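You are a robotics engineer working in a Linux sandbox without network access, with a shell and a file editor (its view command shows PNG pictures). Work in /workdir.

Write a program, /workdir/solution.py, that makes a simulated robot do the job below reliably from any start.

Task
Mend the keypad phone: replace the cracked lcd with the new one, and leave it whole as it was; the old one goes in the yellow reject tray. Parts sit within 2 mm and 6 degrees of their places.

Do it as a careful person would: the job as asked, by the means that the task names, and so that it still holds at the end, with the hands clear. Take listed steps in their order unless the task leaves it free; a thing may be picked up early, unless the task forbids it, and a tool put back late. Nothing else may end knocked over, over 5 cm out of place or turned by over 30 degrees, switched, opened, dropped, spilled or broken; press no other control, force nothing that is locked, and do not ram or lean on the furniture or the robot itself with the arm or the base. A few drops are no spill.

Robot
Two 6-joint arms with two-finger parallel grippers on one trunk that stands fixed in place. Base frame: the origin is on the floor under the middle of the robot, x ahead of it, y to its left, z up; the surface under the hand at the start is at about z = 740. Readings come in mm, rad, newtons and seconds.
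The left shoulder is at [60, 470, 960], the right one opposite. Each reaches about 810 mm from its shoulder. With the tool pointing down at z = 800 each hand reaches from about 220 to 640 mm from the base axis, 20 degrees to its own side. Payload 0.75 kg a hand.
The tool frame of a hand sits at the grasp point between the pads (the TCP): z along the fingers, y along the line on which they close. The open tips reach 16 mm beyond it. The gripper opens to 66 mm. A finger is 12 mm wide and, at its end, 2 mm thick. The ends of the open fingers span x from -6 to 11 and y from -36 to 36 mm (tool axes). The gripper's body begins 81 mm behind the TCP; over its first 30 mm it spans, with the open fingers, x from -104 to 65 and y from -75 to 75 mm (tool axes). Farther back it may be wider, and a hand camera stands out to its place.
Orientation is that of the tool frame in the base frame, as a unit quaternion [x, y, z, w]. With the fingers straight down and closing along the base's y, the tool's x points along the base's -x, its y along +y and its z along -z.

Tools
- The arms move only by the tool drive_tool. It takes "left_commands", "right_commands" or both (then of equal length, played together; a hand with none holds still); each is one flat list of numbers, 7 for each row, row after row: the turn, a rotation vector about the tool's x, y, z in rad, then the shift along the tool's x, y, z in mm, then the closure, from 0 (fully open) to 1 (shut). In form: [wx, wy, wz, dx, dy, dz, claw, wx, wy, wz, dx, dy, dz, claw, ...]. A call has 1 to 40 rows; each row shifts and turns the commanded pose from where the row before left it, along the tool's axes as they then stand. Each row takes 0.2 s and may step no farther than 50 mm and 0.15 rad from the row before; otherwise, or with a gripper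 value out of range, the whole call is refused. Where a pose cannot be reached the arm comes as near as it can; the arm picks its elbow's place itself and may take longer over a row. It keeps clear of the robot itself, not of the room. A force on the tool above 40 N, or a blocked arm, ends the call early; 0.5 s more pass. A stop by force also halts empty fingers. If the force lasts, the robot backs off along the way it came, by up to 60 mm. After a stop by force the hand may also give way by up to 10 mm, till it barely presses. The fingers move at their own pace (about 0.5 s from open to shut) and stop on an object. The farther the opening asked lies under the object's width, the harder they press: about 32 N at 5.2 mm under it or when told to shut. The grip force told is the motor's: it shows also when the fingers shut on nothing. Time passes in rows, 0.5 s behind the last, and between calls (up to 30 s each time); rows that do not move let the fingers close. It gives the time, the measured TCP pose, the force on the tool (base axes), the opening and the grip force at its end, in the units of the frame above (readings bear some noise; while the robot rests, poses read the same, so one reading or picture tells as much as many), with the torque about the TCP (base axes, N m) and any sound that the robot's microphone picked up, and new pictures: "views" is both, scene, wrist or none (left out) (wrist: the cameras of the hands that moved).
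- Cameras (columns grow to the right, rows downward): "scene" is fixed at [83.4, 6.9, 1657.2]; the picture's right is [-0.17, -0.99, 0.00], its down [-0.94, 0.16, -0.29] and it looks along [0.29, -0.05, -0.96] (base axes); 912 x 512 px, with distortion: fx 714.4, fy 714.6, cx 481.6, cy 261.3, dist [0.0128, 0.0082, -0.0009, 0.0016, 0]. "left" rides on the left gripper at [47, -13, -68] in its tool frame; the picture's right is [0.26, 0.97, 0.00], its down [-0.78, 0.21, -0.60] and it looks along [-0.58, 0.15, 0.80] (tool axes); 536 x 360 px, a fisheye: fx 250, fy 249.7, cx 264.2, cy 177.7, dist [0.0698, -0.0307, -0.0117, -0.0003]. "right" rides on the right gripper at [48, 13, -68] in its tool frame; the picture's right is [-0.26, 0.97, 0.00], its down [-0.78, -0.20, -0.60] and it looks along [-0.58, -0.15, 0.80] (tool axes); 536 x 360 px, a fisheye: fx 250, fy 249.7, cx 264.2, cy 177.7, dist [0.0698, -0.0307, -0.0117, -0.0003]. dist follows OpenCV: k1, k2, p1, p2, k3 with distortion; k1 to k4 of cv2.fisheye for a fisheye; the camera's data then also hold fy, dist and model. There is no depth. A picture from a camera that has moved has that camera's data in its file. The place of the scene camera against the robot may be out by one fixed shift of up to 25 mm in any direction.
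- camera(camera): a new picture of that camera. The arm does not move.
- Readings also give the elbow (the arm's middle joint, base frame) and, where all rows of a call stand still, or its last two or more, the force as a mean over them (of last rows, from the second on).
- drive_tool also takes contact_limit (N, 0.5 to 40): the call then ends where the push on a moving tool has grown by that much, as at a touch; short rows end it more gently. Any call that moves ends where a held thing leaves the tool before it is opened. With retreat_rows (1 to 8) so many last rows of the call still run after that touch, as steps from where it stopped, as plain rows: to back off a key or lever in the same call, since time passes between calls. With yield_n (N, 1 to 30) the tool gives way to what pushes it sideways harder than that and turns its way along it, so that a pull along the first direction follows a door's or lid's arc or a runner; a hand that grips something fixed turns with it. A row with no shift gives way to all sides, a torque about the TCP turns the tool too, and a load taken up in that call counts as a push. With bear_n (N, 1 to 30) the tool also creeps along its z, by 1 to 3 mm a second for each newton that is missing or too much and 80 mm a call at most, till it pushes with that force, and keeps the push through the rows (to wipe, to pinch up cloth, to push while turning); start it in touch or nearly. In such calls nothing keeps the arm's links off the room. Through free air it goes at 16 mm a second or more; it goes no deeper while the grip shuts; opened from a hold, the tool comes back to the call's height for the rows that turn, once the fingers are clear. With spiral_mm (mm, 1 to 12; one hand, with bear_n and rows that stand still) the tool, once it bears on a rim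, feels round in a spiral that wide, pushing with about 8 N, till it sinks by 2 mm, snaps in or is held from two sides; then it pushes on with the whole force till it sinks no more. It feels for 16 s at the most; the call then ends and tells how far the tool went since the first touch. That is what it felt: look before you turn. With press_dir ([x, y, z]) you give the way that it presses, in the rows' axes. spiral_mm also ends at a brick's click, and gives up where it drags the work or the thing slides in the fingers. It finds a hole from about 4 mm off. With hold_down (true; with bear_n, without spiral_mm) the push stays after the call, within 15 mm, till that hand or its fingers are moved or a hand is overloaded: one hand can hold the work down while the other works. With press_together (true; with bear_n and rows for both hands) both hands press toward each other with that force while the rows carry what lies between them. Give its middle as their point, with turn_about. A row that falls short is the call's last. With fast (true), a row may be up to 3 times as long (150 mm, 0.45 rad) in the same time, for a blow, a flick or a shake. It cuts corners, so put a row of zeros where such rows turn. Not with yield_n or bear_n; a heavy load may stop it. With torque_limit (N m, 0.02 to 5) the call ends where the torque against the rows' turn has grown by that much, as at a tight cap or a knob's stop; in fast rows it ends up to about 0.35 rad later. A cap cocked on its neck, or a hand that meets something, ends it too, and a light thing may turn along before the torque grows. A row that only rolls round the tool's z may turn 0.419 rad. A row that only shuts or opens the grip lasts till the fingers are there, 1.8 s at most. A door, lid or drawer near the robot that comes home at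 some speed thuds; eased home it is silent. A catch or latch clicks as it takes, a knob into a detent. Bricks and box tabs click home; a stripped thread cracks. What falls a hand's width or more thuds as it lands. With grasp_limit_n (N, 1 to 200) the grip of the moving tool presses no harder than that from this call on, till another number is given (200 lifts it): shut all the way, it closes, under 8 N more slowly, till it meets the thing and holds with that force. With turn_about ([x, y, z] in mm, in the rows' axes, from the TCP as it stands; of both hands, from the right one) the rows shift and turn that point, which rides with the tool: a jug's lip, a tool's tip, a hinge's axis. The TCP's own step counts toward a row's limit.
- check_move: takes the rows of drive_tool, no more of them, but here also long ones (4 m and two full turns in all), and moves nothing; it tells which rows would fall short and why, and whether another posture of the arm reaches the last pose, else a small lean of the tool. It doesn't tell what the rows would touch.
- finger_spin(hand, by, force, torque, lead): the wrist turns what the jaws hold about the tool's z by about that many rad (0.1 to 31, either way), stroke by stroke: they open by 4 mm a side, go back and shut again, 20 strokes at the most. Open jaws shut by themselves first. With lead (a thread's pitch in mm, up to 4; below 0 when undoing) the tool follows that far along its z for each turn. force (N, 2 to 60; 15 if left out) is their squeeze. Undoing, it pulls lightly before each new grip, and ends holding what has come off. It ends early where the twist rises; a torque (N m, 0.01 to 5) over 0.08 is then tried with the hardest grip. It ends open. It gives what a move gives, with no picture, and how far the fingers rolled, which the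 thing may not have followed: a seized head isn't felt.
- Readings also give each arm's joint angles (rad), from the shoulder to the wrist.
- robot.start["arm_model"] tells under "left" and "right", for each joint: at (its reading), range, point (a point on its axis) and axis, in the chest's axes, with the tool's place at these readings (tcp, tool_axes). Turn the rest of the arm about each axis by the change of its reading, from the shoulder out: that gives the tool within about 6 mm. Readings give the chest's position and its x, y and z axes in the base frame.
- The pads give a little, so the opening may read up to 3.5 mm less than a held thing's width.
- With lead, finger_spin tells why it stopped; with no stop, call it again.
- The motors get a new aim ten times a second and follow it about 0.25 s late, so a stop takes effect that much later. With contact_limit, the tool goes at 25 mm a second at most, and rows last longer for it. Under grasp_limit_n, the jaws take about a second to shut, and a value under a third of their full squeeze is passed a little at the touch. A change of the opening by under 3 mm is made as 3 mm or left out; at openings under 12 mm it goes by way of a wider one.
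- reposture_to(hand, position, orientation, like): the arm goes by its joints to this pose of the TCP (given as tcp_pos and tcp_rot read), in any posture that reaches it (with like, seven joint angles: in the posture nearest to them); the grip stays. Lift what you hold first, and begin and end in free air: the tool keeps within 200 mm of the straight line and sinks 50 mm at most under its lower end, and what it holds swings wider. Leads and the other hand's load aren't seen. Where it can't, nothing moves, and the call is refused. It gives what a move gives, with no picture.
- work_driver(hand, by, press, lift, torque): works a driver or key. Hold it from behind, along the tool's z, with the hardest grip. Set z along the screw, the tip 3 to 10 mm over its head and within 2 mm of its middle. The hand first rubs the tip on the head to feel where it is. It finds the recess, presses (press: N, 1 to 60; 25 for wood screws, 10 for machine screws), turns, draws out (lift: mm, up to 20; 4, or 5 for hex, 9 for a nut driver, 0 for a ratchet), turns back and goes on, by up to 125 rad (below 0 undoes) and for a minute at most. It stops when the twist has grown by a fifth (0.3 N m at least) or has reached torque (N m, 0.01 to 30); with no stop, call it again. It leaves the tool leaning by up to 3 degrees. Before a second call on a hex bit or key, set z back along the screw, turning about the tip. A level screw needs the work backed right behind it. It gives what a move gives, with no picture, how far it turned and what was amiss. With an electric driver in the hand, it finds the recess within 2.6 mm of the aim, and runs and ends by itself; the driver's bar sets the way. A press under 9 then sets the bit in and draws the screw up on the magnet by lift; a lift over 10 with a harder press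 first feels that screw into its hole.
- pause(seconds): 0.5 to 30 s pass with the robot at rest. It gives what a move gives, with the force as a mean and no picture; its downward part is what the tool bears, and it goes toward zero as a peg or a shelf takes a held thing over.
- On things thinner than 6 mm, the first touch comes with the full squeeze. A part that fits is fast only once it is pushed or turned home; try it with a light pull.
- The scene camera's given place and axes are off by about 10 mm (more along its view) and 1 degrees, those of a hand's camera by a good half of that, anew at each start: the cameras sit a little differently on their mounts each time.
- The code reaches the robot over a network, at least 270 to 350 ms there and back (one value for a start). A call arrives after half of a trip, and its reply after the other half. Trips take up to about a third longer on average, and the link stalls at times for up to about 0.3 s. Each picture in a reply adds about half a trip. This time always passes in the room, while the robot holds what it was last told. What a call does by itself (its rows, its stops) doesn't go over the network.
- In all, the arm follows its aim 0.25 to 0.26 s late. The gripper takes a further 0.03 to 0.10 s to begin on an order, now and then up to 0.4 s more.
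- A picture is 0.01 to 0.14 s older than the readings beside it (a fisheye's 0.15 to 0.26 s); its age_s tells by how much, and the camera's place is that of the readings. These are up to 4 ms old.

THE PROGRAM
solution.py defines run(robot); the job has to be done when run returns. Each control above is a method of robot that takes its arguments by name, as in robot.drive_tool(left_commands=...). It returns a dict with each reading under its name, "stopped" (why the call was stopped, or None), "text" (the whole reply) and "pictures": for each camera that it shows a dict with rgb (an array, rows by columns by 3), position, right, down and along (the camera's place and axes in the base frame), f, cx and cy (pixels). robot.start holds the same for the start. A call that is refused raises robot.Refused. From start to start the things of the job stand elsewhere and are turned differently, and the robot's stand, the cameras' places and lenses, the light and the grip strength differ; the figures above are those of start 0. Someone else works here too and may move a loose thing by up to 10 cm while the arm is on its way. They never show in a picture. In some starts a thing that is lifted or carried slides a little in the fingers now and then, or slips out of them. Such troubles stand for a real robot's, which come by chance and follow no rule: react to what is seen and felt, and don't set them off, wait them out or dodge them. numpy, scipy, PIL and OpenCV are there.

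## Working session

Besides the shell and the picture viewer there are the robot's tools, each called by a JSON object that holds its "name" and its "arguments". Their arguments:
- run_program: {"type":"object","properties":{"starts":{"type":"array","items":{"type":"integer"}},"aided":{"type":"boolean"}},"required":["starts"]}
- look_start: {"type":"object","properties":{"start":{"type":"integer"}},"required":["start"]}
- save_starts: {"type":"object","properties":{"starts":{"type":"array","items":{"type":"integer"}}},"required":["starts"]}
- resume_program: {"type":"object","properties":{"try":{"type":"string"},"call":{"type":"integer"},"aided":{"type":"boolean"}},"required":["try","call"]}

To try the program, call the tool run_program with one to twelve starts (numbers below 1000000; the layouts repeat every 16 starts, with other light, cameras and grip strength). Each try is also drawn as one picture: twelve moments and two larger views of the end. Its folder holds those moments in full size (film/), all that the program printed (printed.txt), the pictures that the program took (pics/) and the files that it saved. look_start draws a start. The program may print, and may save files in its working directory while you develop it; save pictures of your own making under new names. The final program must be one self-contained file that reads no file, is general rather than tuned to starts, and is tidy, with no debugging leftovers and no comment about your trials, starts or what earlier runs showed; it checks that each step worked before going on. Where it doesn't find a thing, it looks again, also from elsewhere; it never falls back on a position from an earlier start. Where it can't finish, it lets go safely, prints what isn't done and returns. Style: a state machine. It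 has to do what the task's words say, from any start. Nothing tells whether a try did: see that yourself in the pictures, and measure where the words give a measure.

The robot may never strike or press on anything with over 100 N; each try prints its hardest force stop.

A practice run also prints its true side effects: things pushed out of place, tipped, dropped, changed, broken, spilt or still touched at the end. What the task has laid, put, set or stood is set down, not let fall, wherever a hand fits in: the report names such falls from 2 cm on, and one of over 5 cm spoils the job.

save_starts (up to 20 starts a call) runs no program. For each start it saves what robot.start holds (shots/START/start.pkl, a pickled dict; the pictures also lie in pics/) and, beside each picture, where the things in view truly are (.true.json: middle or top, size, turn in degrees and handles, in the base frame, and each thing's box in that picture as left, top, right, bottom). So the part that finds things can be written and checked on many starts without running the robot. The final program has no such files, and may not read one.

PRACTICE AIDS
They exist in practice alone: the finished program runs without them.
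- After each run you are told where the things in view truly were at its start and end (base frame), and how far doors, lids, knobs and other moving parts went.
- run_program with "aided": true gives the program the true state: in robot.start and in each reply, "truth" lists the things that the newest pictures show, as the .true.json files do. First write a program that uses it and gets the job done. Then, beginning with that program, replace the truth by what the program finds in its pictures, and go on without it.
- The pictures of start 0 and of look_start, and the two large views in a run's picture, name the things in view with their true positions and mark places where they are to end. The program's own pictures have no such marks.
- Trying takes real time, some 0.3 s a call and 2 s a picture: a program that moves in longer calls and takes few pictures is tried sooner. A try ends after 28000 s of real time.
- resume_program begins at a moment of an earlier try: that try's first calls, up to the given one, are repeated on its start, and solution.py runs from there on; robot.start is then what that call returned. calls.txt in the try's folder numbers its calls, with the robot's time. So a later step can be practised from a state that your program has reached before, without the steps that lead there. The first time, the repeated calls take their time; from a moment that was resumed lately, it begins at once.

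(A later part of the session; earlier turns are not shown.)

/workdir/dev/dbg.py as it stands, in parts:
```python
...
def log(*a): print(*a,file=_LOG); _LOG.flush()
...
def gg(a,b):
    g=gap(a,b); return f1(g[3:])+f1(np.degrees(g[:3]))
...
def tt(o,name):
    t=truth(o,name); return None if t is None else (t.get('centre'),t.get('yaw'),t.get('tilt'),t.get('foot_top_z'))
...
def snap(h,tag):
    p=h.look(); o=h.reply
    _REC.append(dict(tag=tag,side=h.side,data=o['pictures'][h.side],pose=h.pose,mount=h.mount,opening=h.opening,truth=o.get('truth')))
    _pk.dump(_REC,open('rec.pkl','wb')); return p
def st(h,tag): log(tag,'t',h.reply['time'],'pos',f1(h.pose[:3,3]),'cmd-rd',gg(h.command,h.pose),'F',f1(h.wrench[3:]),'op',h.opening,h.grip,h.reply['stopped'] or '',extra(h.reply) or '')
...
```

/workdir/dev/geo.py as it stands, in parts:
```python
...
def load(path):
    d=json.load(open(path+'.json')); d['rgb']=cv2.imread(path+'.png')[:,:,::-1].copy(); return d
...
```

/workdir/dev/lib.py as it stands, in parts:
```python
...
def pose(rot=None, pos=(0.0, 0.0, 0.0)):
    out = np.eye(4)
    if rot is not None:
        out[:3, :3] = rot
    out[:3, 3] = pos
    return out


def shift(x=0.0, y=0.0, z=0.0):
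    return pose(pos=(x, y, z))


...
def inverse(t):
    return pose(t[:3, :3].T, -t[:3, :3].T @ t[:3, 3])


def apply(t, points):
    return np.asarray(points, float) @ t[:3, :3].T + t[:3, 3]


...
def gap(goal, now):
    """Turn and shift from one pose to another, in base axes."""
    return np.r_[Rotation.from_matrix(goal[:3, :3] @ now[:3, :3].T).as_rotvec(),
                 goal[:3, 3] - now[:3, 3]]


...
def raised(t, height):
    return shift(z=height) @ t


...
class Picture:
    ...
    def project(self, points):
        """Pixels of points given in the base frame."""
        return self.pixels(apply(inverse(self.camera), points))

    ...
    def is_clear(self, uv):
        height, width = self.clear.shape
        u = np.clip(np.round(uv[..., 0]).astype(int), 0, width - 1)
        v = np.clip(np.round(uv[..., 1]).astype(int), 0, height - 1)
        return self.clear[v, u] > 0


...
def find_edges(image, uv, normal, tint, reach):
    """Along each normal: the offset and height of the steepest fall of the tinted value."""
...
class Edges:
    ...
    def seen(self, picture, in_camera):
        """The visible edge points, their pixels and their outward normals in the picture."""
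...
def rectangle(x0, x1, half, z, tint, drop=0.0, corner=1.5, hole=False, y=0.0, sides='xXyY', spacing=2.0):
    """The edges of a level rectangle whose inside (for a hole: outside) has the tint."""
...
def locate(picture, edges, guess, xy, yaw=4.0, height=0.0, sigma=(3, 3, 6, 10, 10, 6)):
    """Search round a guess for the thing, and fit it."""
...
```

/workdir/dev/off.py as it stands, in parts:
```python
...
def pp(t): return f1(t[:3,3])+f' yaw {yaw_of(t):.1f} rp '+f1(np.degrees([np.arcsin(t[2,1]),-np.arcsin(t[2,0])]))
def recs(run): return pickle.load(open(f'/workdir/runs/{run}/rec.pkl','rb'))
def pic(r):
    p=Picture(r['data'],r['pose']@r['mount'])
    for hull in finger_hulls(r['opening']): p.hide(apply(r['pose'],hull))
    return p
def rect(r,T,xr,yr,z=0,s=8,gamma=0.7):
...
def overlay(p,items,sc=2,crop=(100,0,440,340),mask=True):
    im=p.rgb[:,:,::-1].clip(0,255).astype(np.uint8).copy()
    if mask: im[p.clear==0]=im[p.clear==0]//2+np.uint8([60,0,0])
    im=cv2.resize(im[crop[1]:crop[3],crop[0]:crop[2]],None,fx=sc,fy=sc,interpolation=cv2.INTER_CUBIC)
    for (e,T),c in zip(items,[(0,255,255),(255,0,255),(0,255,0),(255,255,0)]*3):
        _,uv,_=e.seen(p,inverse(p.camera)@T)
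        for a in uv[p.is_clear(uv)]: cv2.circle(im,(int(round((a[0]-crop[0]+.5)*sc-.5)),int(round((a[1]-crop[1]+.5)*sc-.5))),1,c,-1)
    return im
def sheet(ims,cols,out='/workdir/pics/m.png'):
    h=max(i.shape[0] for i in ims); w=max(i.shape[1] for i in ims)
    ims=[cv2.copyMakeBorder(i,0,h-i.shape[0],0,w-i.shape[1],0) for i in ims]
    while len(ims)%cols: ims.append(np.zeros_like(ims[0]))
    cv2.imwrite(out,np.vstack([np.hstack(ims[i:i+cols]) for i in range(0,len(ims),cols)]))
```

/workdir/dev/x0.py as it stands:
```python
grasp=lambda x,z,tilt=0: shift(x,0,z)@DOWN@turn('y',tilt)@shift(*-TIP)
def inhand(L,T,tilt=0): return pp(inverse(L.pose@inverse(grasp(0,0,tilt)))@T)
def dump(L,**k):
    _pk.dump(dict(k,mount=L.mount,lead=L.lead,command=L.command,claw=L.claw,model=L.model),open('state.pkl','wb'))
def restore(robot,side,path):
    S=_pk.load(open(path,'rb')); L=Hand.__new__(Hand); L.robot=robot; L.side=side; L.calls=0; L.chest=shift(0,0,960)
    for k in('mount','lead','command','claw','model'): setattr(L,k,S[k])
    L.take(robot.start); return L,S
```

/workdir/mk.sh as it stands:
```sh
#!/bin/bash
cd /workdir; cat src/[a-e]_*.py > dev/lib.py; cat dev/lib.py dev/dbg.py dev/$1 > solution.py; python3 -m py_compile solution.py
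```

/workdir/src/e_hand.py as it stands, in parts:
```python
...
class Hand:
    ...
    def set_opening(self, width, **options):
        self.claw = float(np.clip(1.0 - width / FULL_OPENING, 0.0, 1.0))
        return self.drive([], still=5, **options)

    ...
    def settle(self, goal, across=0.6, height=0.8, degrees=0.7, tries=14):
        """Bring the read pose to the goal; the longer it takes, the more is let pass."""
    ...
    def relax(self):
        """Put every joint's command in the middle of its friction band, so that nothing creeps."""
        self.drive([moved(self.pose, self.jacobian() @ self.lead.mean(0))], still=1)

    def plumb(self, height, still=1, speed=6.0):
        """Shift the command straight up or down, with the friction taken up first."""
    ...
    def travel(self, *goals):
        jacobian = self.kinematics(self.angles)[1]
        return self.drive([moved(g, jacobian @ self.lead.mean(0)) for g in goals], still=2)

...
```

```bash
cd /workdir; cat src/e_hand.py dev/dbg.py dev/x0.py dev/e8b.py dev/off.py dev/vw.py
```

```text
# ------------------------------------------------------------------ the hands

FULL_OPENING = 66.0
TIP = np.array([3.6, 0.0, 16.0])          # middle of the fingers' ends, tool frame
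JOINTS = [0, 1, 3, 4, 5, 6]
ROW_MM, ROW_RAD = 30.0, 0.12
MOST_CALLS = 1500
MOST_LEAD = 0.045


def finger_edges(opening):
    """The outline of the two fingers' ends, as the hand's camera sees it (tool frame)."""
    parts = []
    for s in (-1.0, 1.0):
        y = s * opening / 2
        for a, b, out in (((8.91, y + s * 3.1, 13.83), (14.61, y + s * 14.8, -14.07), (1, s, 0)),
                          ((-2.0, y + s * 0.15, 13.83), (-11.92, y + s * 2.86, -14.07), (-1, -s, 0)),
                          ((6.53, y - s * 0.05, 15.94), (0.7, y - s * 0.05, 15.98), (0, -s, 0))):
            parts.append(segment(a, b, unit(np.array(out, float)), -BRIGHT, spacing=2.3 if out[0] else 1.0))
    return sum(parts[1:], parts[0])


def finger_hulls(opening):
    """Convex pieces that cover the fingers (tool frame)."""
    tip = [(8.5, 0, 16), (8.5, 2.3, 16), (-1.3, 0, 16), (-1.3, 2.3, 16)]
    middle = [(17, 0, -25), (17, 19.5, -25), (-16, 3, -25), (-16, 19.5, -25)]
    knuckle = [(24, 0, -36), (24, 24, -36), (26, 0, -46), (26, 26, -46), (20, 0, -65), (20, 30, -65),
               (-28, 4, -60), (-28, 30, -60)]
    return [(np.array(piece, float) + (0, opening / 2, 0)) * (1, s, 1)
            for s in (-1, 1) for piece in (tip + middle, middle + knuckle)]


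class Stuck(Exception):
    """A step did not work, and the job can't go on."""


class Hand:
    """One arm: its readings, its commanded pose, and moves that allow for the joints' friction."""

    def __init__(self, robot, side):
        self.robot, self.side = robot, side
        self.model = robot.start['arm_model'][side]
        self.chest = pose(np.array(robot.start['chest axes'], float).T, robot.start['chest position'])
        self.take(robot.start)
        self.command = self.pose.copy()
        self.calls = 0
        self.claw = 1.0 - min(self.opening / FULL_OPENING, 1.0)
        self.mount = inverse(self.pose) @ Picture(robot.start['pictures'][side]).camera
        # How far each joint's command has to lead it to move it down or up (rad).
        self.lead = np.array([[-4, -24, -4, 0, -7, -4], [3, 2, 14, 6, -1, 3]]) * 1e-3

    def take(self, reply):
        key = self.side + '_'
        self.reply = reply
        self.pose = pose(Rotation.from_quat(reply[key + 'tcp_rot']).as_matrix(), reply[key + 'tcp_pos'])
        self.angles = np.array(reply[key + 'joint angles'], float)[JOINTS]
        self.opening = reply[key + 'opening']
        self.grip = reply[key + 'finger_force']
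        self.wrench = np.r_[reply[key + 'ft_torque'], reply[key + 'contact_force']]

    def kinematics(self, angles):
        """The tool's pose and Jacobian at these joint angles."""
        t, axes, points = self.chest, [], []
        for j, angle in zip(JOINTS, angles):
            axis, point = unit(np.array(self.model['axis'][j], float)), np.array(self.model['point'][j], float)
            axes.append(t[:3, :3] @ axis)
            points.append(apply(t, point))
            rot = Rotation.from_rotvec(axis * (angle - self.model['at'][j])).as_matrix()
            t = t @ pose(rot, point - rot @ point)
        tool = t @ pose(Rotation.from_matrix(np.array(self.model['tool_axes'], float).T).as_matrix(),
                        self.model['tcp'])
        return tool, np.vstack([np.transpose(axes), np.cross(axes, tool[:3, 3] - np.array(points)).T])

    def drive(self, goals, still=0, speed=ROW_MM, **options):
        """Lead the commanded pose through these poses, then stand for some rows."""
        rows, at = [], self.command
        for goal in goals:
            step = gap(goal, at)
            count = int(max(1, np.ceil(np.linalg.norm(step[3:]) / speed), np.ceil(np.linalg.norm(step[:3]) / ROW_RAD)))
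            for _ in range(count):
                ahead = moved(at, step / count)
                rows.append(list(to_twist(inverse(at) @ ahead)) + [self.claw])
                at = ahead
        rows += [[0.0] * 6 + [self.claw]] * still
        self.calls += 1
        if len(rows) > 120 or self.calls > MOST_CALLS:
            raise Stuck('the %s arm has moved more than the job should take' % self.side)
        for first in range(0, len(rows), 40):
            flat = [float(v) for row in rows[first:first + 40] for v in row]
            self.take(self.robot.drive_tool(**{self.side + '_commands': flat}, **options))
            if self.reply['stopped']:
                self.command = self.pose.copy()
                return False
        self.command = at
        return True

    def set_opening(self, width, **options):
        self.claw = float(np.clip(1.0 - width / FULL_OPENING, 0.0, 1.0))
        return self.drive([], still=5, **options)

    def jacobian(self):
        return self.kinematics(self.angles)[1]

    def step_to(self, goal, learn=True):
        """One short move, with each joint's command led by what its friction takes."""
        jacobian, before = self.jacobian(), self.pose
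        miss = gap(goal, before)
        miss[:3] -= np.clip(miss[:3], -0.003, 0.003)
        wanted = np.clip(np.linalg.solve(jacobian, miss), -0.08, 0.08)
        size = np.abs(wanted) * np.maximum(np.linalg.norm(jacobian[3:], axis=0), 60.0)
        way = (wanted > 0).astype(int)
        middle, edge = self.lead.mean(0), self.lead[way, range(6)]
        slack = 0.3 * (self.lead[1] - self.lead[0])
        idle = np.clip(np.linalg.solve(jacobian, gap(self.command, before)), middle - slack, middle + slack)
        lead = np.where(size > 0.15, middle + (edge - middle) * np.clip(0.75 + size / 6, 0, 1), idle)
        done = self.drive([moved(before, jacobian @ lead), moved(before, jacobian @ (lead + wanted))],
                          still=1, speed=12.0)
        if done and learn:
            went = np.linalg.solve(jacobian, gap(self.pose, before))
            change = np.where(np.abs(went) > 0.3 * np.abs(wanted),
                              0.4 * (wanted - went + lead - edge), 0.8 * (wanted - went))
            self.lead[way, range(6)] += np.where(size > 0.15, np.clip(change, -0.005, 0.005), 0.0)
            self.lead = np.clip(np.sort(self.lead, axis=0), -MOST_LEAD, MOST_LEAD)
        return done

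    def settle(self, goal, across=0.6, height=0.8, degrees=0.7, tries=14):
        """Bring the read pose to the goal; the longer it takes, the more is let pass."""
        for count in range(tries):
            miss, ease = gap(goal, self.pose), 1.0 + max(0, count - 5) * 0.1
            if (np.hypot(miss[3], miss[4]) < across * ease and abs(miss[5]) < height * ease
                    and np.degrees(np.linalg.norm(miss[:3])) < degrees * ease):
                return True
            self.step_to(goal)
        return False

    def relax(self):
        """Put every joint's command in the middle of its friction band, so that nothing creeps."""
        self.drive([moved(self.pose, self.jacobian() @ self.lead.mean(0))], still=1)

    def plumb(self, height, still=1, speed=6.0):
        """Shift the command straight up or down, with the friction taken up first."""
        jacobian = self.jacobian()
        wanted = np.linalg.solve(jacobian, np.r_[np.zeros(5), np.sign(height)])
        now = np.linalg.solve(jacobian, gap(self.command, self.pose))
        edge = np.where(wanted > 0, np.maximum(now, self.lead[1]), np.minimum(now, self.lead[0]))
        start = moved(self.pose, jacobian @ np.where(np.abs(wanted) > 2e-4, edge, now))
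        return self.drive([start, raised(start, height)], still=still, speed=speed)

    def travel(self, *goals):
        jacobian = self.kinematics(self.angles)[1]
        return self.drive([moved(g, jacobian @ self.lead.mean(0)) for g in goals], still=2)

    def look(self):
        """A picture from the hand's camera, with the fingers masked."""
        self.drive([], still=1, views='wrist')
        picture = Picture(self.reply['pictures'][self.side], self.pose @ self.mount)
        for hull in finger_hulls(self.opening):
            picture.hide(apply(self.pose, hull))
        return picture

    def calibrate(self):
        """Find how the camera sits on the hand, from the outline of the fingers."""
        views = []
        for width in (42.0, FULL_OPENING):
            self.set_opening(width)
            self.drive([], still=1, views='wrist')
            views.append((Picture(self.reply['pictures'][self.side], np.eye(4)), finger_edges(self.opening)))
        fit = fit_mount(views, self.mount)
        self.mount = inverse(fit.pose)
        return fit


def fit_mount(views, given):
    """The tool's pose in the camera's frame."""
    guess = inverse(given)
    starts = best_guesses(*views[-1], spread_around(np.eye(4), 12.0, 1.0, heights=np.arange(-16, 17, 4.0)) @ guess)
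    fits = [refine(views, s, np.array([0.5, 0.5, 0.5, 20, 20, 20]), prior=guess) for s in starts]
    return max(fits, key=lambda fit: fit.count)


import pickle as _pk
np.set_printoptions(precision=2, suppress=True, linewidth=200)
_LOG=open('log.txt','w'); _REC=[]
def log(*a): print(*a,file=_LOG); _LOG.flush()
def f1(v): return '['+' '.join(f'{a:.1f}' for a in v)+']'
def pp(t): return f1(t[:3,3])+f' yaw {yaw_of(t):.1f} rp '+f1(np.degrees([np.arcsin(t[2,1]),-np.arcsin(t[2,0])]))
def gg(a,b):
    g=gap(a,b); return f1(g[3:])+f1(np.degrees(g[:3]))
def truth(o,name):
    for t in o.get('truth',[]):
        if t['name']==name: return t
def tt(o,name):
    t=truth(o,name); return None if t is None else (t.get('centre'),t.get('yaw'),t.get('tilt'),t.get('foot_top_z'))
def extra(o):
    skip=('time','left_','right_','chest','left joints','right joints')
    return [l for l in o['text'].split('\n') if not l.startswith(skip)]
def snap(h,tag):
    p=h.look(); o=h.reply
    _REC.append(dict(tag=tag,side=h.side,data=o['pictures'][h.side],pose=h.pose,mount=h.mount,opening=h.opening,truth=o.get('truth')))
    _pk.dump(_REC,open('rec.pkl','wb')); return p
def st(h,tag): log(tag,'t',h.reply['time'],'pos',f1(h.pose[:3,3]),'cmd-rd',gg(h.command,h.pose),'F',f1(h.wrench[3:]),'op',h.opening,h.grip,h.reply['stopped'] or '',extra(h.reply) or '')
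DOWN=pose(np.diag([-1.,1.,-1.]))

import time as _time
_T0=_time.time(); WALL=900
_drive0=Hand.drive
def _drive(self,*a,**k):
    if _time.time()-_T0>WALL: raise SystemExit('watchdog')
    return _drive0(self,*a,**k)
Hand.drive=_drive
grasp=lambda x,z,tilt=0: shift(x,0,z)@DOWN@turn('y',tilt)@shift(*-TIP)
def inhand(L,T,tilt=0): return pp(inverse(L.pose@inverse(grasp(0,0,tilt)))@T)
def dump(L,**k):
    _pk.dump(dict(k,mount=L.mount,lead=L.lead,command=L.command,claw=L.claw,model=L.model),open('state.pkl','wb'))
def restore(robot,side,path):
    S=_pk.load(open(path,'rb')); L=Hand.__new__(Hand); L.robot=robot; L.side=side; L.calls=0; L.chest=shift(0,0,960)
    for k in('mount','lead','command','claw','model'): setattr(L,k,S[k])
    L.take(robot.start); return L,S
def run(robot):
    L=Hand(robot,'left'); R=Hand(robot,'right')
    R.travel(shift(300,-300,1000)@DOWN)
    c=truth(robot.start,'fascia')['centre']; W=lying(c[0],c[1],774,-90)
    L.travel(raised(W@grasp(0,0),150),raised(W@grasp(0,0),60))
    f=L.calibrate(); log('mount',f.share,f.count,pp(L.mount))
    p=L.look(); f=locate(p,FASCIA_EDGES,W,14,height=8); W=f.pose
    L.travel(raised(W@grasp(0,0),15)); L.set_opening(58)
    p=snap(L,'hover'); f=locate(p,FASCIA_EDGES,W,4); W=f.pose; log('fascia',f.share,f.count,pp(W))
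    G=W@grasp(0,-6.5); n=L.calls
    L.settle(raised(G,9),1.5,1.5); L.settle(G); L.relax(); st(L,f'at grasp {L.calls-n}'); log(gg(G,L.pose))
    L.set_opening(0); G=L.pose.copy()
    L.plumb(4); st(L,'pull'); log(gg(G,L.pose),tt(L.reply,'fascia'))
    L.plumb(8); st(L,'pull'); log(gg(G,L.pose),tt(L.reply,'fascia'))
    P=shift(-95,0,-27)@G
    L.travel(raised(G,30),raised(P,50),raised(P,12)); L.settle(raised(P,6))
    for i in range(7): L.plumb(-2); st(L,'down'); log(gg(P,L.pose),tt(L.reply,'fascia'))
    L.relax(); snap(L,'parked'); L.set_opening(62); L.plumb(25); snap(L,'parked2'); log(tt(L.reply,'fascia'))
    L.set_opening(66)
    L.travel(raised(P,70),raised(G,45))
    for i,(x,z,t) in enumerate([(0,30,0),(-25,12,0),(25,12,0),(0,15,25),(25,12,30),(-25,12,30),(-20,14,-25)]):
        L.travel(W@grasp(x,z,t)); snap(L,f'open{i}')
    L.travel(raised(W@grasp(0,0),40))
    for i,(x,y) in enumerate([(25,0),(-25,0)]):
        L.travel(W@shift(x,y+10,0)@turn('z',90)@grasp(0,22,-25)); snap(L,f'side{i}')
    L.travel(raised(W@grasp(0,0),40))
    dump(L,W=W)
from lib import *
import pickle
np.set_printoptions(precision=2, suppress=True, linewidth=200)
def f1(v): return '['+' '.join(f'{a:.1f}' for a in v)+']'
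def pp(t): return f1(t[:3,3])+f' yaw {yaw_of(t):.1f} rp '+f1(np.degrees([np.arcsin(t[2,1]),-np.arcsin(t[2,0])]))
def recs(run): return pickle.load(open(f'/workdir/runs/{run}/rec.pkl','rb'))
def pic(r):
    p=Picture(r['data'],r['pose']@r['mount'])
    for hull in finger_hulls(r['opening']): p.hide(apply(r['pose'],hull))
    return p
def rect(r,T,xr,yr,z=0,s=8,gamma=0.7):
    X,Y=np.meshgrid(np.arange(xr[0],xr[1],1/s),np.arange(yr[1],yr[0],-1/s))
    uv=pic(r).project(apply(T,np.stack([X,Y,X*0+z],-1))).astype(np.float32)
    im=cv2.remap(r['data']['rgb'],uv[...,0],uv[...,1],cv2.INTER_CUBIC)[:,:,::-1]
    im=np.ascontiguousarray((255*(im/255.)**gamma).astype(np.uint8))
    for x in range(int(np.ceil(xr[0]/5))*5,int(xr[1]),5):
        u=int(round((x-xr[0])*s))
        if x%10==0: cv2.putText(im,str(x),(u-8,12),0,0.4,(0,255,255))
        for y in range(int(np.ceil(yr[0]/5))*5,int(yr[1]),5):
            v=int(round((yr[1]-y)*s)); cv2.circle(im,(u,v),1,(255,0,255),-1)
            if y%10==0: cv2.putText(im,str(y),(2,v+4),0,0.4,(0,255,255))
    return im
def overlay(p,items,sc=2,crop=(100,0,440,340),mask=True):
    im=p.rgb[:,:,::-1].clip(0,255).astype(np.uint8).copy()
    if mask: im[p.clear==0]=im[p.clear==0]//2+np.uint8([60,0,0])
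    im=cv2.resize(im[crop[1]:crop[3],crop[0]:crop[2]],None,fx=sc,fy=sc,interpolation=cv2.INTER_CUBIC)
    for (e,T),c in zip(items,[(0,255,255),(255,0,255),(0,255,0),(255,255,0)]*3):
        _,uv,_=e.seen(p,inverse(p.camera)@T)
        for a in uv[p.is_clear(uv)]: cv2.circle(im,(int(round((a[0]-crop[0]+.5)*sc-.5)),int(round((a[1]-crop[1]+.5)*sc-.5))),1,c,-1)
    return im
def sheet(ims,cols,out='/workdir/pics/m.png'):
    h=max(i.shape[0] for i in ims); w=max(i.shape[1] for i in ims)
    ims=[cv2.copyMakeBorder(i,0,h-i.shape[0],0,w-i.shape[1],0) for i in ims]
    while len(ims)%cols: ims.append(np.zeros_like(ims[0]))
    cv2.imwrite(out,np.vstack([np.hstack(ims[i:i+cols]) for i in range(0,len(ims),cols)]))
import sys,pickle,cv2,numpy as np
# vw.py run cols scale tag[@crop] ...
rec=pickle.load(open(f'/workdir/runs/{sys.argv[1]}/rec.pkl','rb')); cols=int(sys.argv[2]); sc=float(sys.argv[3]); ims=[]
for t in sys.argv[4:]:
    crop=None
    if '@' in t: t,c=t.split('@'); crop=[int(x) for x in c.split(',')]
    r=rec[int(t)] if t.lstrip('-').isdigit() else [r for r in rec if r['tag']==t][-1]
    im=r['data']['rgb'][:,:,::-1]
    if crop: im=im[crop[1]:crop[3],crop[0]:crop[2]]
    im=cv2.resize(im,None,fx=sc,fy=sc,interpolation=cv2.INTER_CUBIC if sc>1 else cv2.INTER_AREA); cv2.putText(im,r['tag'],(4,14),0,0.5,(0,255,255),1); ims.append(im)
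h=max(i.shape[0] for i in ims); w=max(i.shape[1] for i in ims)
ims=[cv2.copyMakeBorder(i,0,h-i.shape[0],0,w-i.shape[1],0) for i in ims]
while len(ims)%cols: ims.append(np.zeros_like(ims[0]))
cv2.imwrite('/workdir/pics/m.png',np.vstack([np.hstack(ims[i:i+cols]) for i in range(0,len(ims),cols)]))
```

```bash
cd /workdir/dev; python3 vw.py 011_start9 3 1 open0 open1 open2 open3 open4 open5 open6 side0 side1
```

```text
(no output)
```

View /workdir/pics/m.png

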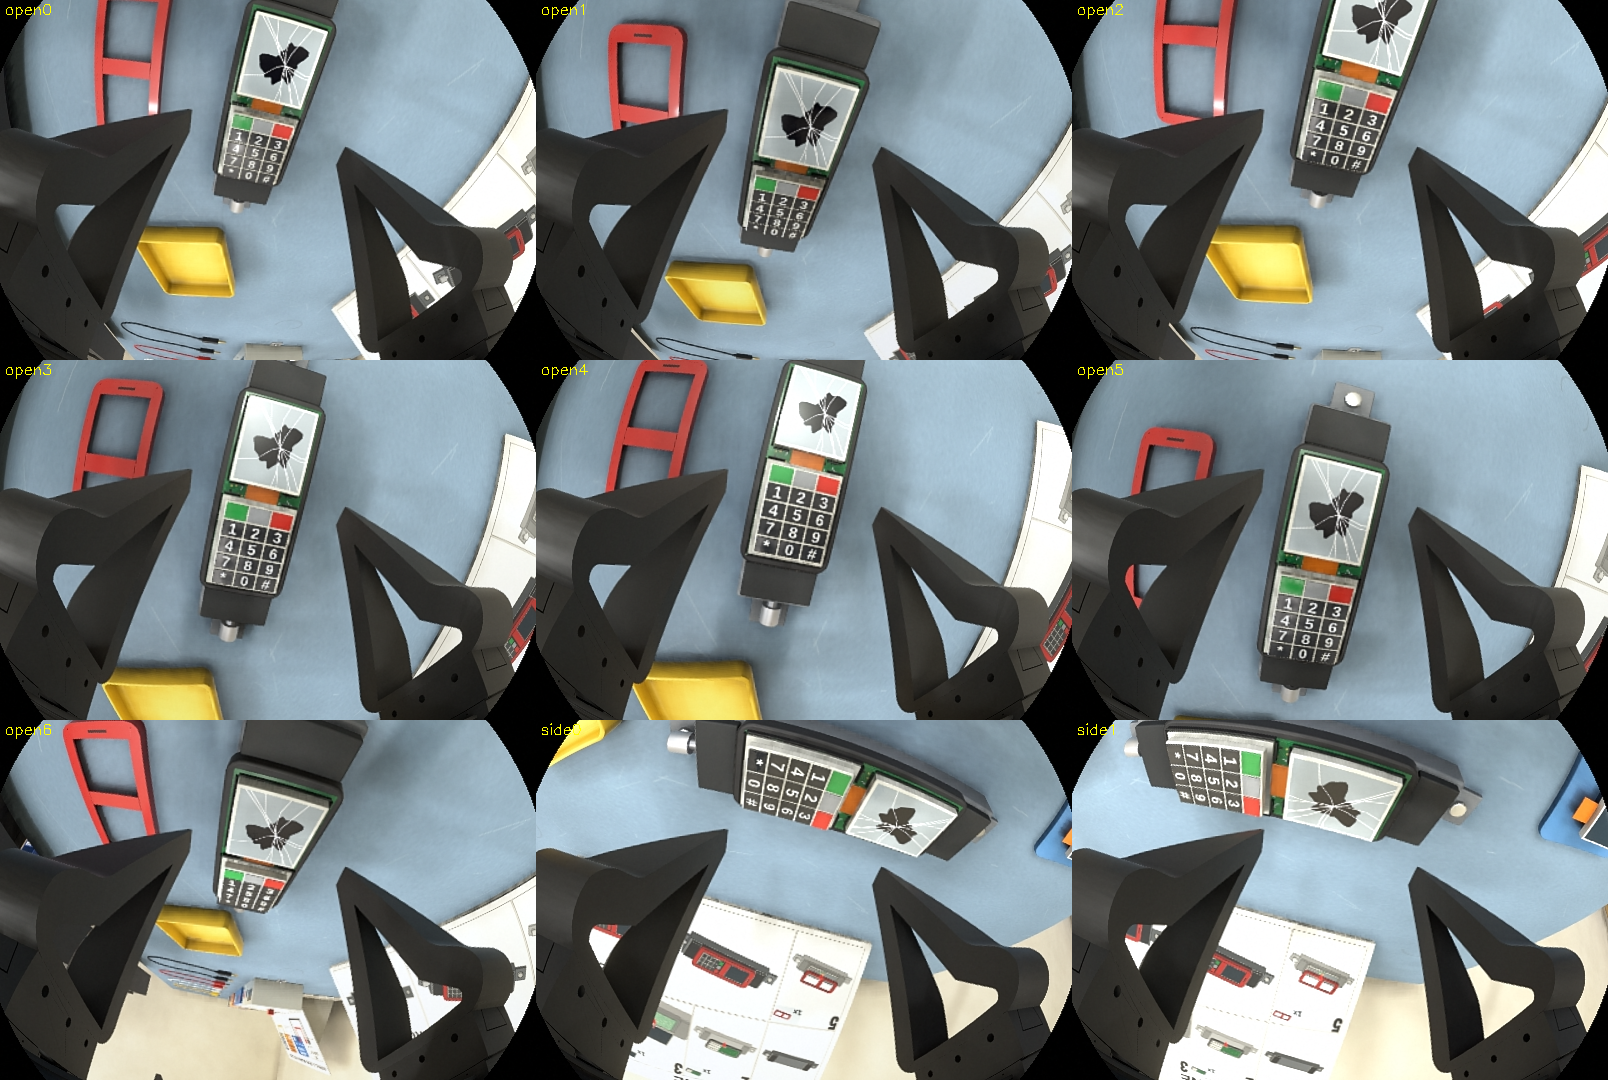

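```bash
cd /workdir/dev; cat > t8.py <<'E'
from off import *
R={r['tag']:r for r in recs('011_start9')}
S=pickle.load(open('/workdir/runs/011_start9/state.pkl','rb')); W=S['W']; print(pp(W))
sheet([rect(R['open2'],W,(-10,60),(-28,28),z=1,s=11),rect(R['open4'],W,(-10,60),(-28,28),z=1,s=11),rect(R['open1'],W,(-60,10),(-28,28),z=-2,s=11),rect(R['open5'],W,(-60,10),(-28,28),z=-2,s=11)],2)
E
python3 t8.py
```

```text
[377.1 80.7 772.1] yaw -92.3 rp [1.1 0.9]
```

View /workdir/pics/m.png

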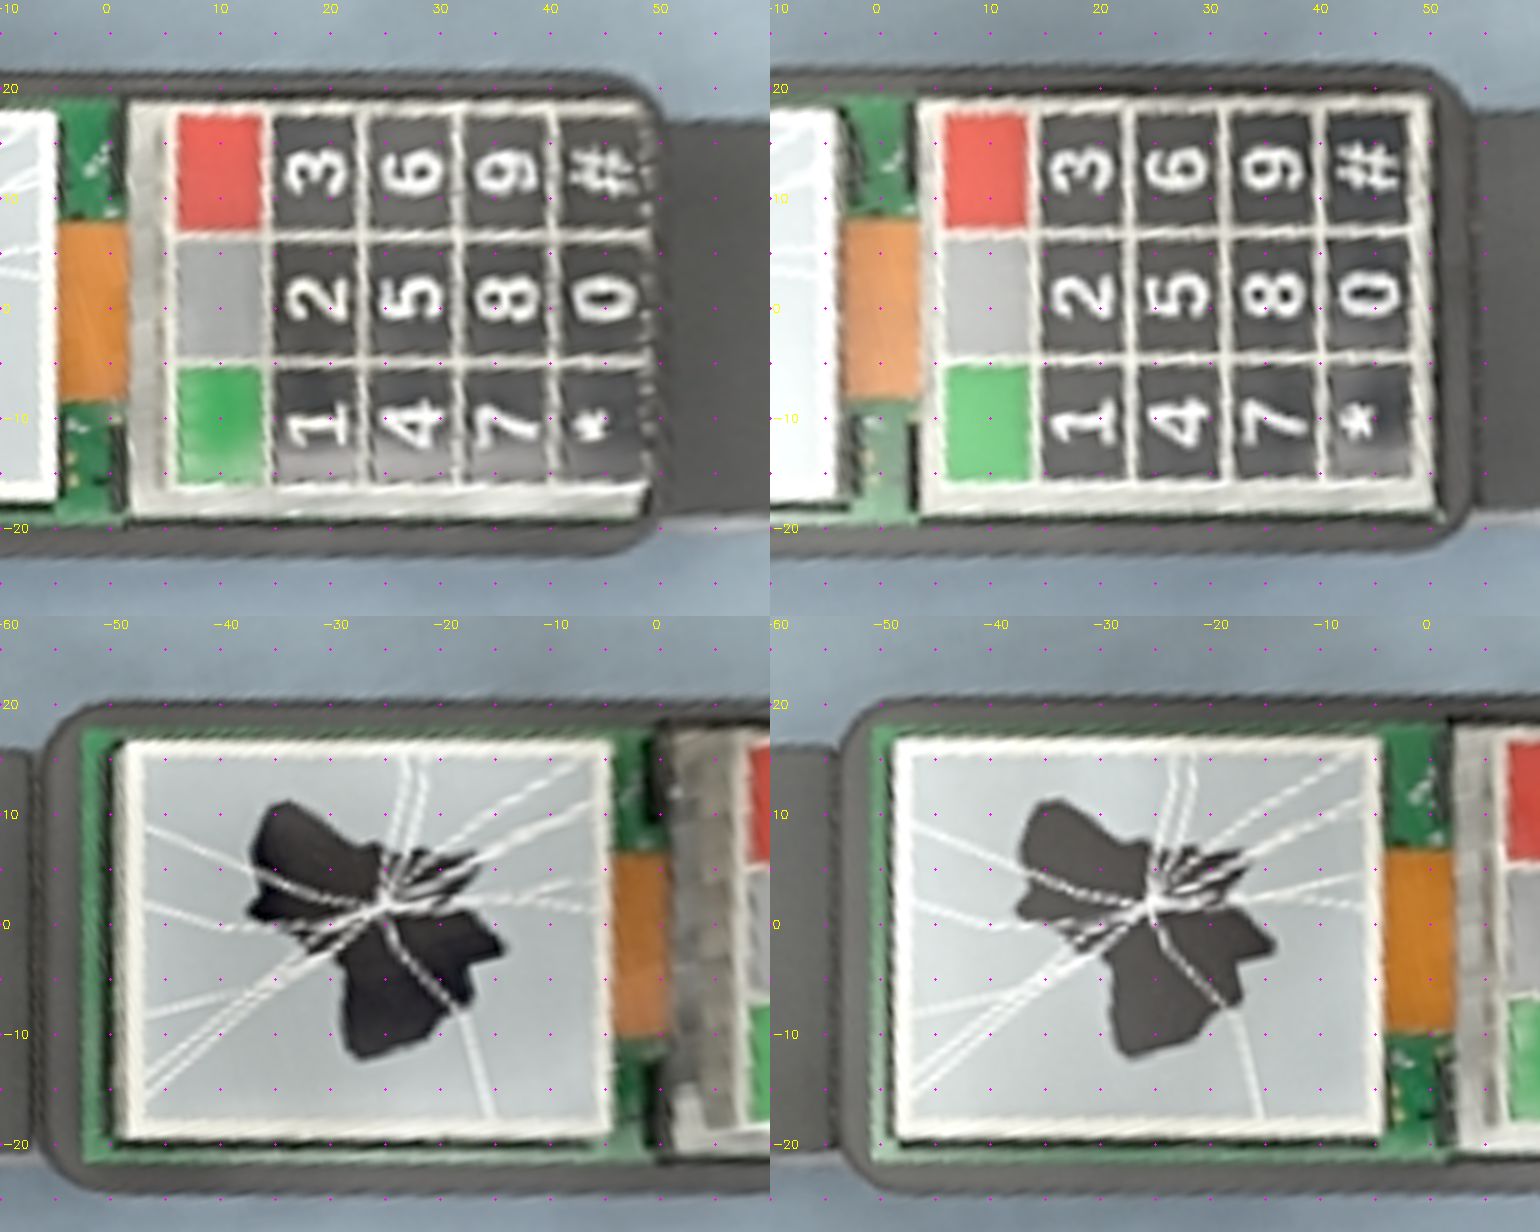

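```bash
cd /workdir; cat > src/d_models.py <<'E'
# ------------------------------------------------------- the phone and its parts

BRIGHT = np.array([0.33, 0.34, 0.33])
RED = np.array([1.0, -1.0, 0.0])
GREEN = np.array([-1.0, 1.0, 0.0])
ORANGE = np.array([0.8, 0.0, -0.8])
PALE = np.array([0.5, 0.25, 0.25])

FASCIA_EDGES = (rectangle(-57.0, 57.0, 25.0, 0.0, RED, drop=6.2, corner=10.0)
                + rectangle(-46.5, -7.5, 18.2, 0.0, RED, drop=0.45, hole=True)
                + rectangle(3.65, 49.25, 18.2, 0.0, RED, drop=0.45, hole=True))


def key_edges(row, column, tint):
    x, y = 8.6 * (row - 2), 11.5 * (column - 1)
    return rectangle(x - 3.85, x + 3.85, 5.3, 0.0, tint, corner=1.2, y=y, spacing=2.7)


MAT_EDGES = sum((key_edges(row, column, -BRIGHT) for row in range(1, 5) for column in range(3)),
                key_edges(0, 0, 1.5 * GREEN) + key_edges(0, 2, RED))

LCD_EDGES = (rectangle(-22.0, 22.0, 18.0, 0.0, PALE, drop=3.0, sides='xyY')
             + rectangle(-20.5, 20.5, 16.5, 0.0, BRIGHT, hole=True))

E
./mk.sh e8.py; cd dev; cat > t9.py <<'E'
from off import *
def resid(p,e,T,reach=2.5):
    pt,uv,n=e.seen(p,inverse(p.camera)@T); off,h=find_edges(p.rgb,uv,n,e.tint,reach)
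    o=p.project(apply(T,pt+0.3*e.out)); sc=((o-uv)*n).sum(1)/0.3
    ok=p.is_clear(uv)&(h>10); return off/sc,ok
def groups(e):
    key=np.round(np.c_[e.out[:,:2],(e.point*np.abs(e.out)).sum(1),e.point[:,2]],2); u,inv=np.unique(key,axis=0,return_inverse=True); return u,inv.ravel()
def table(res,e):
    u,inv=groups(e)
    for g,k in enumerate(u): print(k,' '.join('%5.2f'%np.median(r[ok&(inv==g)]) if (ok&(inv==g)).sum()>2 else '   - ' for r,ok in res))
if __name__=='__main__':
  R=[r for r in recs('011_start9') if r['tag'][:4] in('open','side')]
  W=pickle.load(open('/workdir/runs/011_start9/state.pkl','rb'))['W']
  ims=[];rm=[];rl=[]
  for r in R:
    p=pic(r); m=locate(p,MAT_EDGES,W@shift(26.5,0,1),5,height=3); l=locate(p,LCD_EDGES,W@shift(-27,0,-2),5,height=3)
    print(r['tag'],'mat %.2f %d'%(m.share,m.count),pp(inverse(W)@m.pose),'lcd %.2f %d'%(l.share,l.count),pp(inverse(W)@l.pose),'rel',pp(inverse(m.pose)@l.pose))
    ims.append(overlay(p,[(MAT_EDGES,m.pose),(LCD_EDGES,l.pose)],sc=2,crop=(130,0,400,250))); rm.append(resid(p,MAT_EDGES,m.pose)); rl.append(resid(p,LCD_EDGES,l.pose))
  table(rm,MAT_EDGES); print(); table(rl,LCD_EDGES); sheet(ims,3)
E
python3 t9.py
```

```text
open0 mat 0.91 179 [27.3 0.2 -0.4] yaw -0.3 rp [-0.3 -1.2] lcd 0.99 130 [-27.1 -0.0 -1.9] yaw 0.1 rp [-0.2 1.0] rel [-54.4 -0.5 -0.3] yaw 0.4 rp [0.1 2.1]
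open1 mat 0.78 152 [28.2 -1.1 -0.3] yaw -0.0 rp [-0.6 0.0] lcd 0.96 126 [-26.7 -1.3 -1.6] yaw 0.1 rp [-0.6 0.6] rel [-54.9 -0.3 -1.3] yaw 0.2 rp [-0.0 0.6]
open2 mat 0.97 190 [27.3 0.8 0.9] yaw -0.1 rp [-0.5 -0.4] lcd 0.99 69 [-26.8 0.7 -0.5] yaw -0.0 rp [-3.0 -0.4] rel [-54.0 -0.2 -1.0] yaw 0.1 rp [-2.6 -0.0]
open3 mat 0.99 195 [27.1 0.4 1.0] yaw 0.1 rp [-1.6 -0.1] lcd 0.90 118 [-26.7 0.0 -1.2] yaw 0.1 rp [0.1 -0.7] rel [-53.8 -0.3 -2.1] yaw 0.1 rp [1.6 -0.6]
open4 mat 1.00 196 [27.0 1.1 1.4] yaw 0.4 rp [-2.4 -0.0] lcd 0.57 75 [-26.6 0.3 -0.6] yaw 0.2 rp [0.0 -1.2] rel [-53.6 -0.3 -2.0] yaw -0.3 rp [2.4 -1.2]
open5 mat 0.95 186 [27.4 -0.8 0.9] yaw 0.0 rp [-1.1 -1.0] lcd 0.99 130 [-26.5 -1.2 -1.4] yaw 0.2 rp [-0.5 0.0] rel [-53.9 -0.3 -1.3] yaw 0.2 rp [0.6 1.1]
open6 mat 0.60 118 [27.3 -2.2 -1.4] yaw 0.3 rp [0.0 2.8] lcd 0.86 113 [-27.3 -2.4 -2.7] yaw 0.3 rp [0.3 1.0] rel [-54.4 -0.0 -4.0] yaw 0.0 rp [0.3 -1.8]
side0 mat 1.00 196 [27.6 -0.7 2.0] yaw -0.1 rp [-0.4 0.4] lcd 0.83 109 [-25.8 -1.9 0.2] yaw -0.6 rp [0.6 -0.5] rel [-53.3 -1.2 -2.3] yaw -0.6 rp [1.0 -0.9]
side1 mat 0.95 186 [28.1 -2.7 1.0] yaw -0.2 rp [-0.4 0.3] lcd 0.79 104 [-25.6 -2.4 -1.7] yaw -0.1 rp [-0.7 0.3] rel [-53.7 0.1 -2.9] yaw 0.1 rp [-0.3 -0.0]
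[ -1.     0.   -21.05   0.  ]  0.09  0.06  0.08  0.04  0.07  0.06  0.06  0.03 -0.01
[ -1.     0.   -12.45   0.  ] -0.03 -0.00 -0.03 -0.04 -0.05 -0.03  0.03 -0.07 -0.01
[-1.    0.   -3.85  0.  ] -0.13 -0.29 -0.11 -0.15 -0.12 -0.09 -0.22 -0.08 -0.03
[-1.    0.    4.75  0.  ] -0.11 -0.59 -0.26 -0.23 -0.12 -0.12 -0.73 -0.08 -0.05
[-1.    0.   13.35  0.  ] -0.19 -0.76 -0.28 -0.28 -0.17 -0.15 -2.07 -0.10 -0.06
[  0.   -1.  -16.8   0. ] -0.03 -0.04 -0.05 -0.04 -0.07 -0.03 -0.03  0.01 -0.01
[ 0.  -1.  -5.3  0. ] -0.31 -0.28 -0.17 -0.13 -0.10 -0.11 -0.33 -0.13 -0.09
[ 0.  -1.   6.2  0. ] -0.31 -0.30 -0.16 -0.20 -0.11 -0.15 -0.42 -0.08 -0.08
[ 0.   1.  -6.2  0. ] -0.13 -0.23 -0.10 -0.13 -0.09 -0.07 -0.28 -0.10 -0.09
[0.  1.  5.3 0. ] -0.13 -0.18 -0.12 -0.18 -0.17 -0.12 -0.13 -0.30 -0.29
[ 0.   1.  16.8  0. ] -0.04 -0.04 -0.06 -0.03 -0.08 -0.08  0.01  0.01  0.01
[  1.     0.   -13.35   0.  ]  0.02  0.07 -0.05 -0.08 -0.14 -0.01  1.25 -0.06 -0.02
[ 1.    0.   -4.75  0.  ] -0.24 -0.32 -0.10 -0.09 -0.15 -0.12 -0.21 -0.07 -0.06
[1.   0.   3.85 0.  ] -0.34 -0.26 -0.11 -0.07 -0.10 -0.17 -2.84 -0.09 -0.09
[ 1.    0.   12.45  0.  ] -0.37 -0.12 -0.08 -0.01 -0.09 -0.14 -3.21 -0.08 -0.10
[ 1.    0.   21.05  0.  ]    -     -  -0.36 -0.09  0.03 -0.23 -1.61 -0.02  0.29

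[ -1.   0. -22.   0.]  0.07  0.25    -   0.00 -0.02  0.02    -   0.09 -0.00
[-1.   0.  20.5  0. ] -0.02 -0.00  0.01  0.02  0.03  0.02  0.03  0.04  0.02
[  0.  -1. -18.   0.]  0.08  0.05  0.06  0.08  0.01  0.05  0.04  0.02  1.14
[ 0.  -1.  16.5  0. ]  0.12 -0.02  0.05  0.03  0.19 -0.03 -0.03  0.15  0.35
[  0.    1.  -16.5   0. ]  0.12  0.06  0.06  0.19    -   0.04  0.03  1.05  0.00
[ 0.  1. 18.  0.]  0.06 -0.03  0.03  0.06  0.04 -0.02 -0.00  0.10  0.06
[  1.    0.  -20.5   0. ]  0.08  0.08    -   0.11    -   0.03  0.00  0.27  0.02
```

View /workdir/pics/m.png

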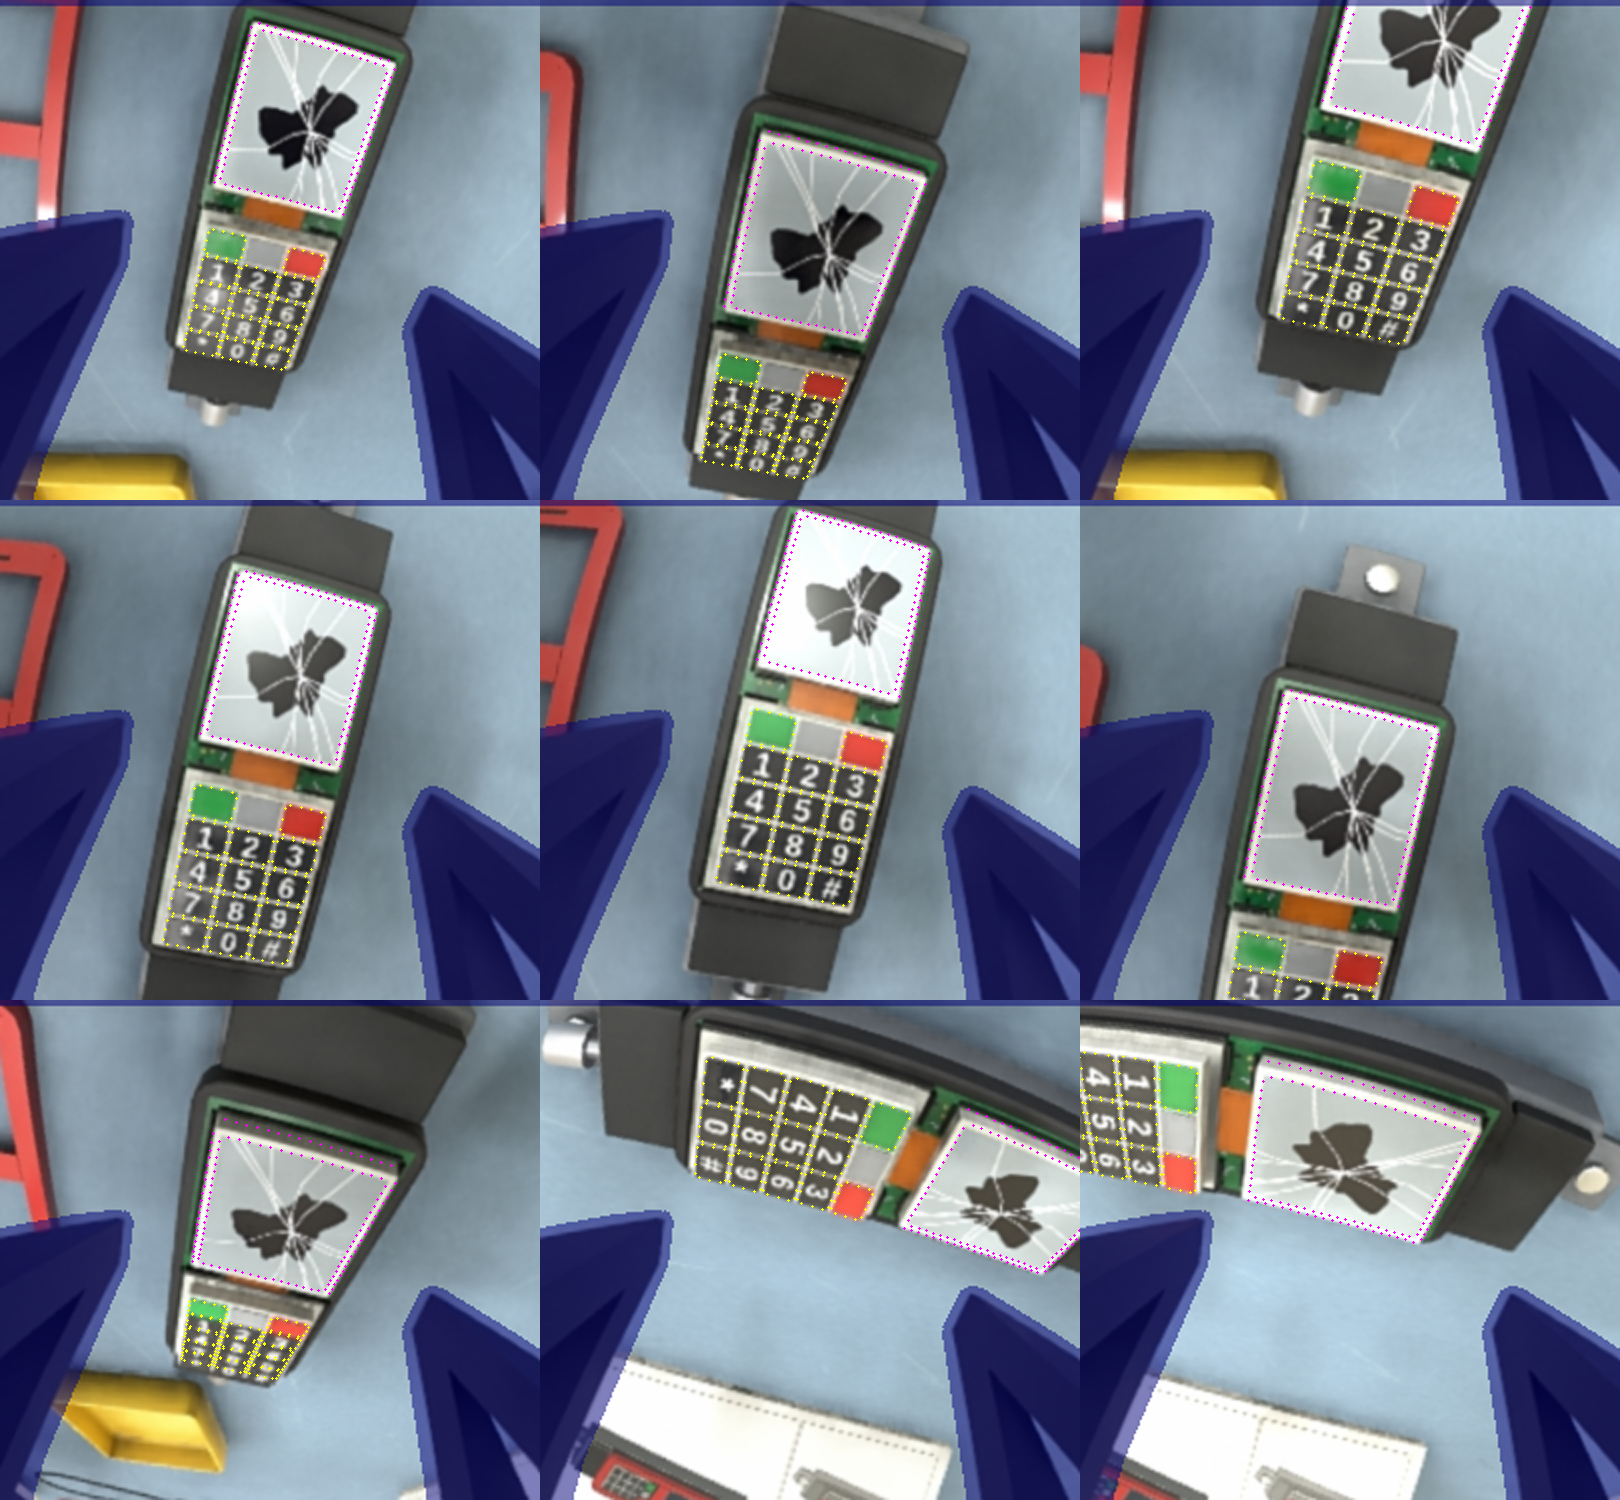

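```bash
cd /workdir; cat > dev/e9b.py <<'E'
def see(L,tag,E,T,xy=4,**k):
    p=snap(L,tag); f=locate(p,E,T,xy,**k); log(tag,'%.2f %d'%(f.share,f.count),pp(f.pose),'inhand',inhand(L,f.pose)); return f.pose
def run(robot):
    L,S=restore(robot,'left','/workdir/runs/011_start9/state.pkl'); W=S['W']
    M=W@shift(27,0,1); C=W@shift(-27,0,-2)
    L.travel(M@grasp(0,12)); L.set_opening(46)
    M=see(L,'mat hover',MAT_EDGES,M); G=M@grasp(0,-4.5)
    L.settle(raised(G,7)); M=see(L,'mat hover2',MAT_EDGES,M); L.plumb(-7+gap(raised(G,7),L.pose)[5]); st(L,'at mat'); log(gg(G,L.pose)); L.relax()
    log(tt(L.reply,'key mat'))
    L.set_opening(0); st(L,'shut'); log(tt(L.reply,'key mat')); G=L.pose.copy(); M1=see(L,'mat held',MAT_EDGES,M)
    H=inverse(L.pose)@M1
    for d in(2,3,8):
        L.plumb(d); st(L,'pull'); log(gg(G,L.pose),tt(L.reply,'key mat'))
    see(L,'mat up',MAT_EDGES,L.pose@H)
    P=shift(85,0,-28)@G
    L.travel(raised(G,30),raised(P,50),raised(P,12)); L.settle(raised(P,6))
    for i in range(6): L.plumb(-2); st(L,'down'); log(gg(P,L.pose),tt(L.reply,'key mat'))
    L.relax(); MP=see(L,'mat parked',MAT_EDGES,L.pose@H); L.set_opening(46); L.plumb(20); MP=see(L,'mat parked2',MAT_EDGES,MP); log(tt(L.reply,'key mat'))
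    L.travel(raised(P,60),C@grasp(0,25),C@grasp(0,12)); L.set_opening(43)
    C=see(L,'lcd hover',LCD_EDGES,C); G=C@grasp(0,-3)
    L.settle(raised(G,6)); C=see(L,'lcd hover2',LCD_EDGES,C)
    for i in range(5): L.plumb(-2); st(L,'down'); log(gg(G,L.pose),tt(L.reply,'cracked lcd'))
    L.relax(); st(L,'relaxed'); log(gg(G,L.pose))
    L.set_opening(0); st(L,'shut'); log(tt(L.reply,'cracked lcd')); G=L.pose.copy(); C1=see(L,'lcd held',LCD_EDGES,C)
    H=inverse(L.pose)@C1
    for d in(2,3,8):
        L.plumb(d); st(L,'pull'); log(gg(G,L.pose),tt(L.reply,'cracked lcd'))
    see(L,'lcd up',LCD_EDGES,L.pose@H)
    dump(L,W=W,M=M,MP=MP,C=C,H=H,G=G)
E
cat dev/x0.py dev/e9b.py > dev/e9.py; ./mk.sh e9.py
```

```text
(no output)
```

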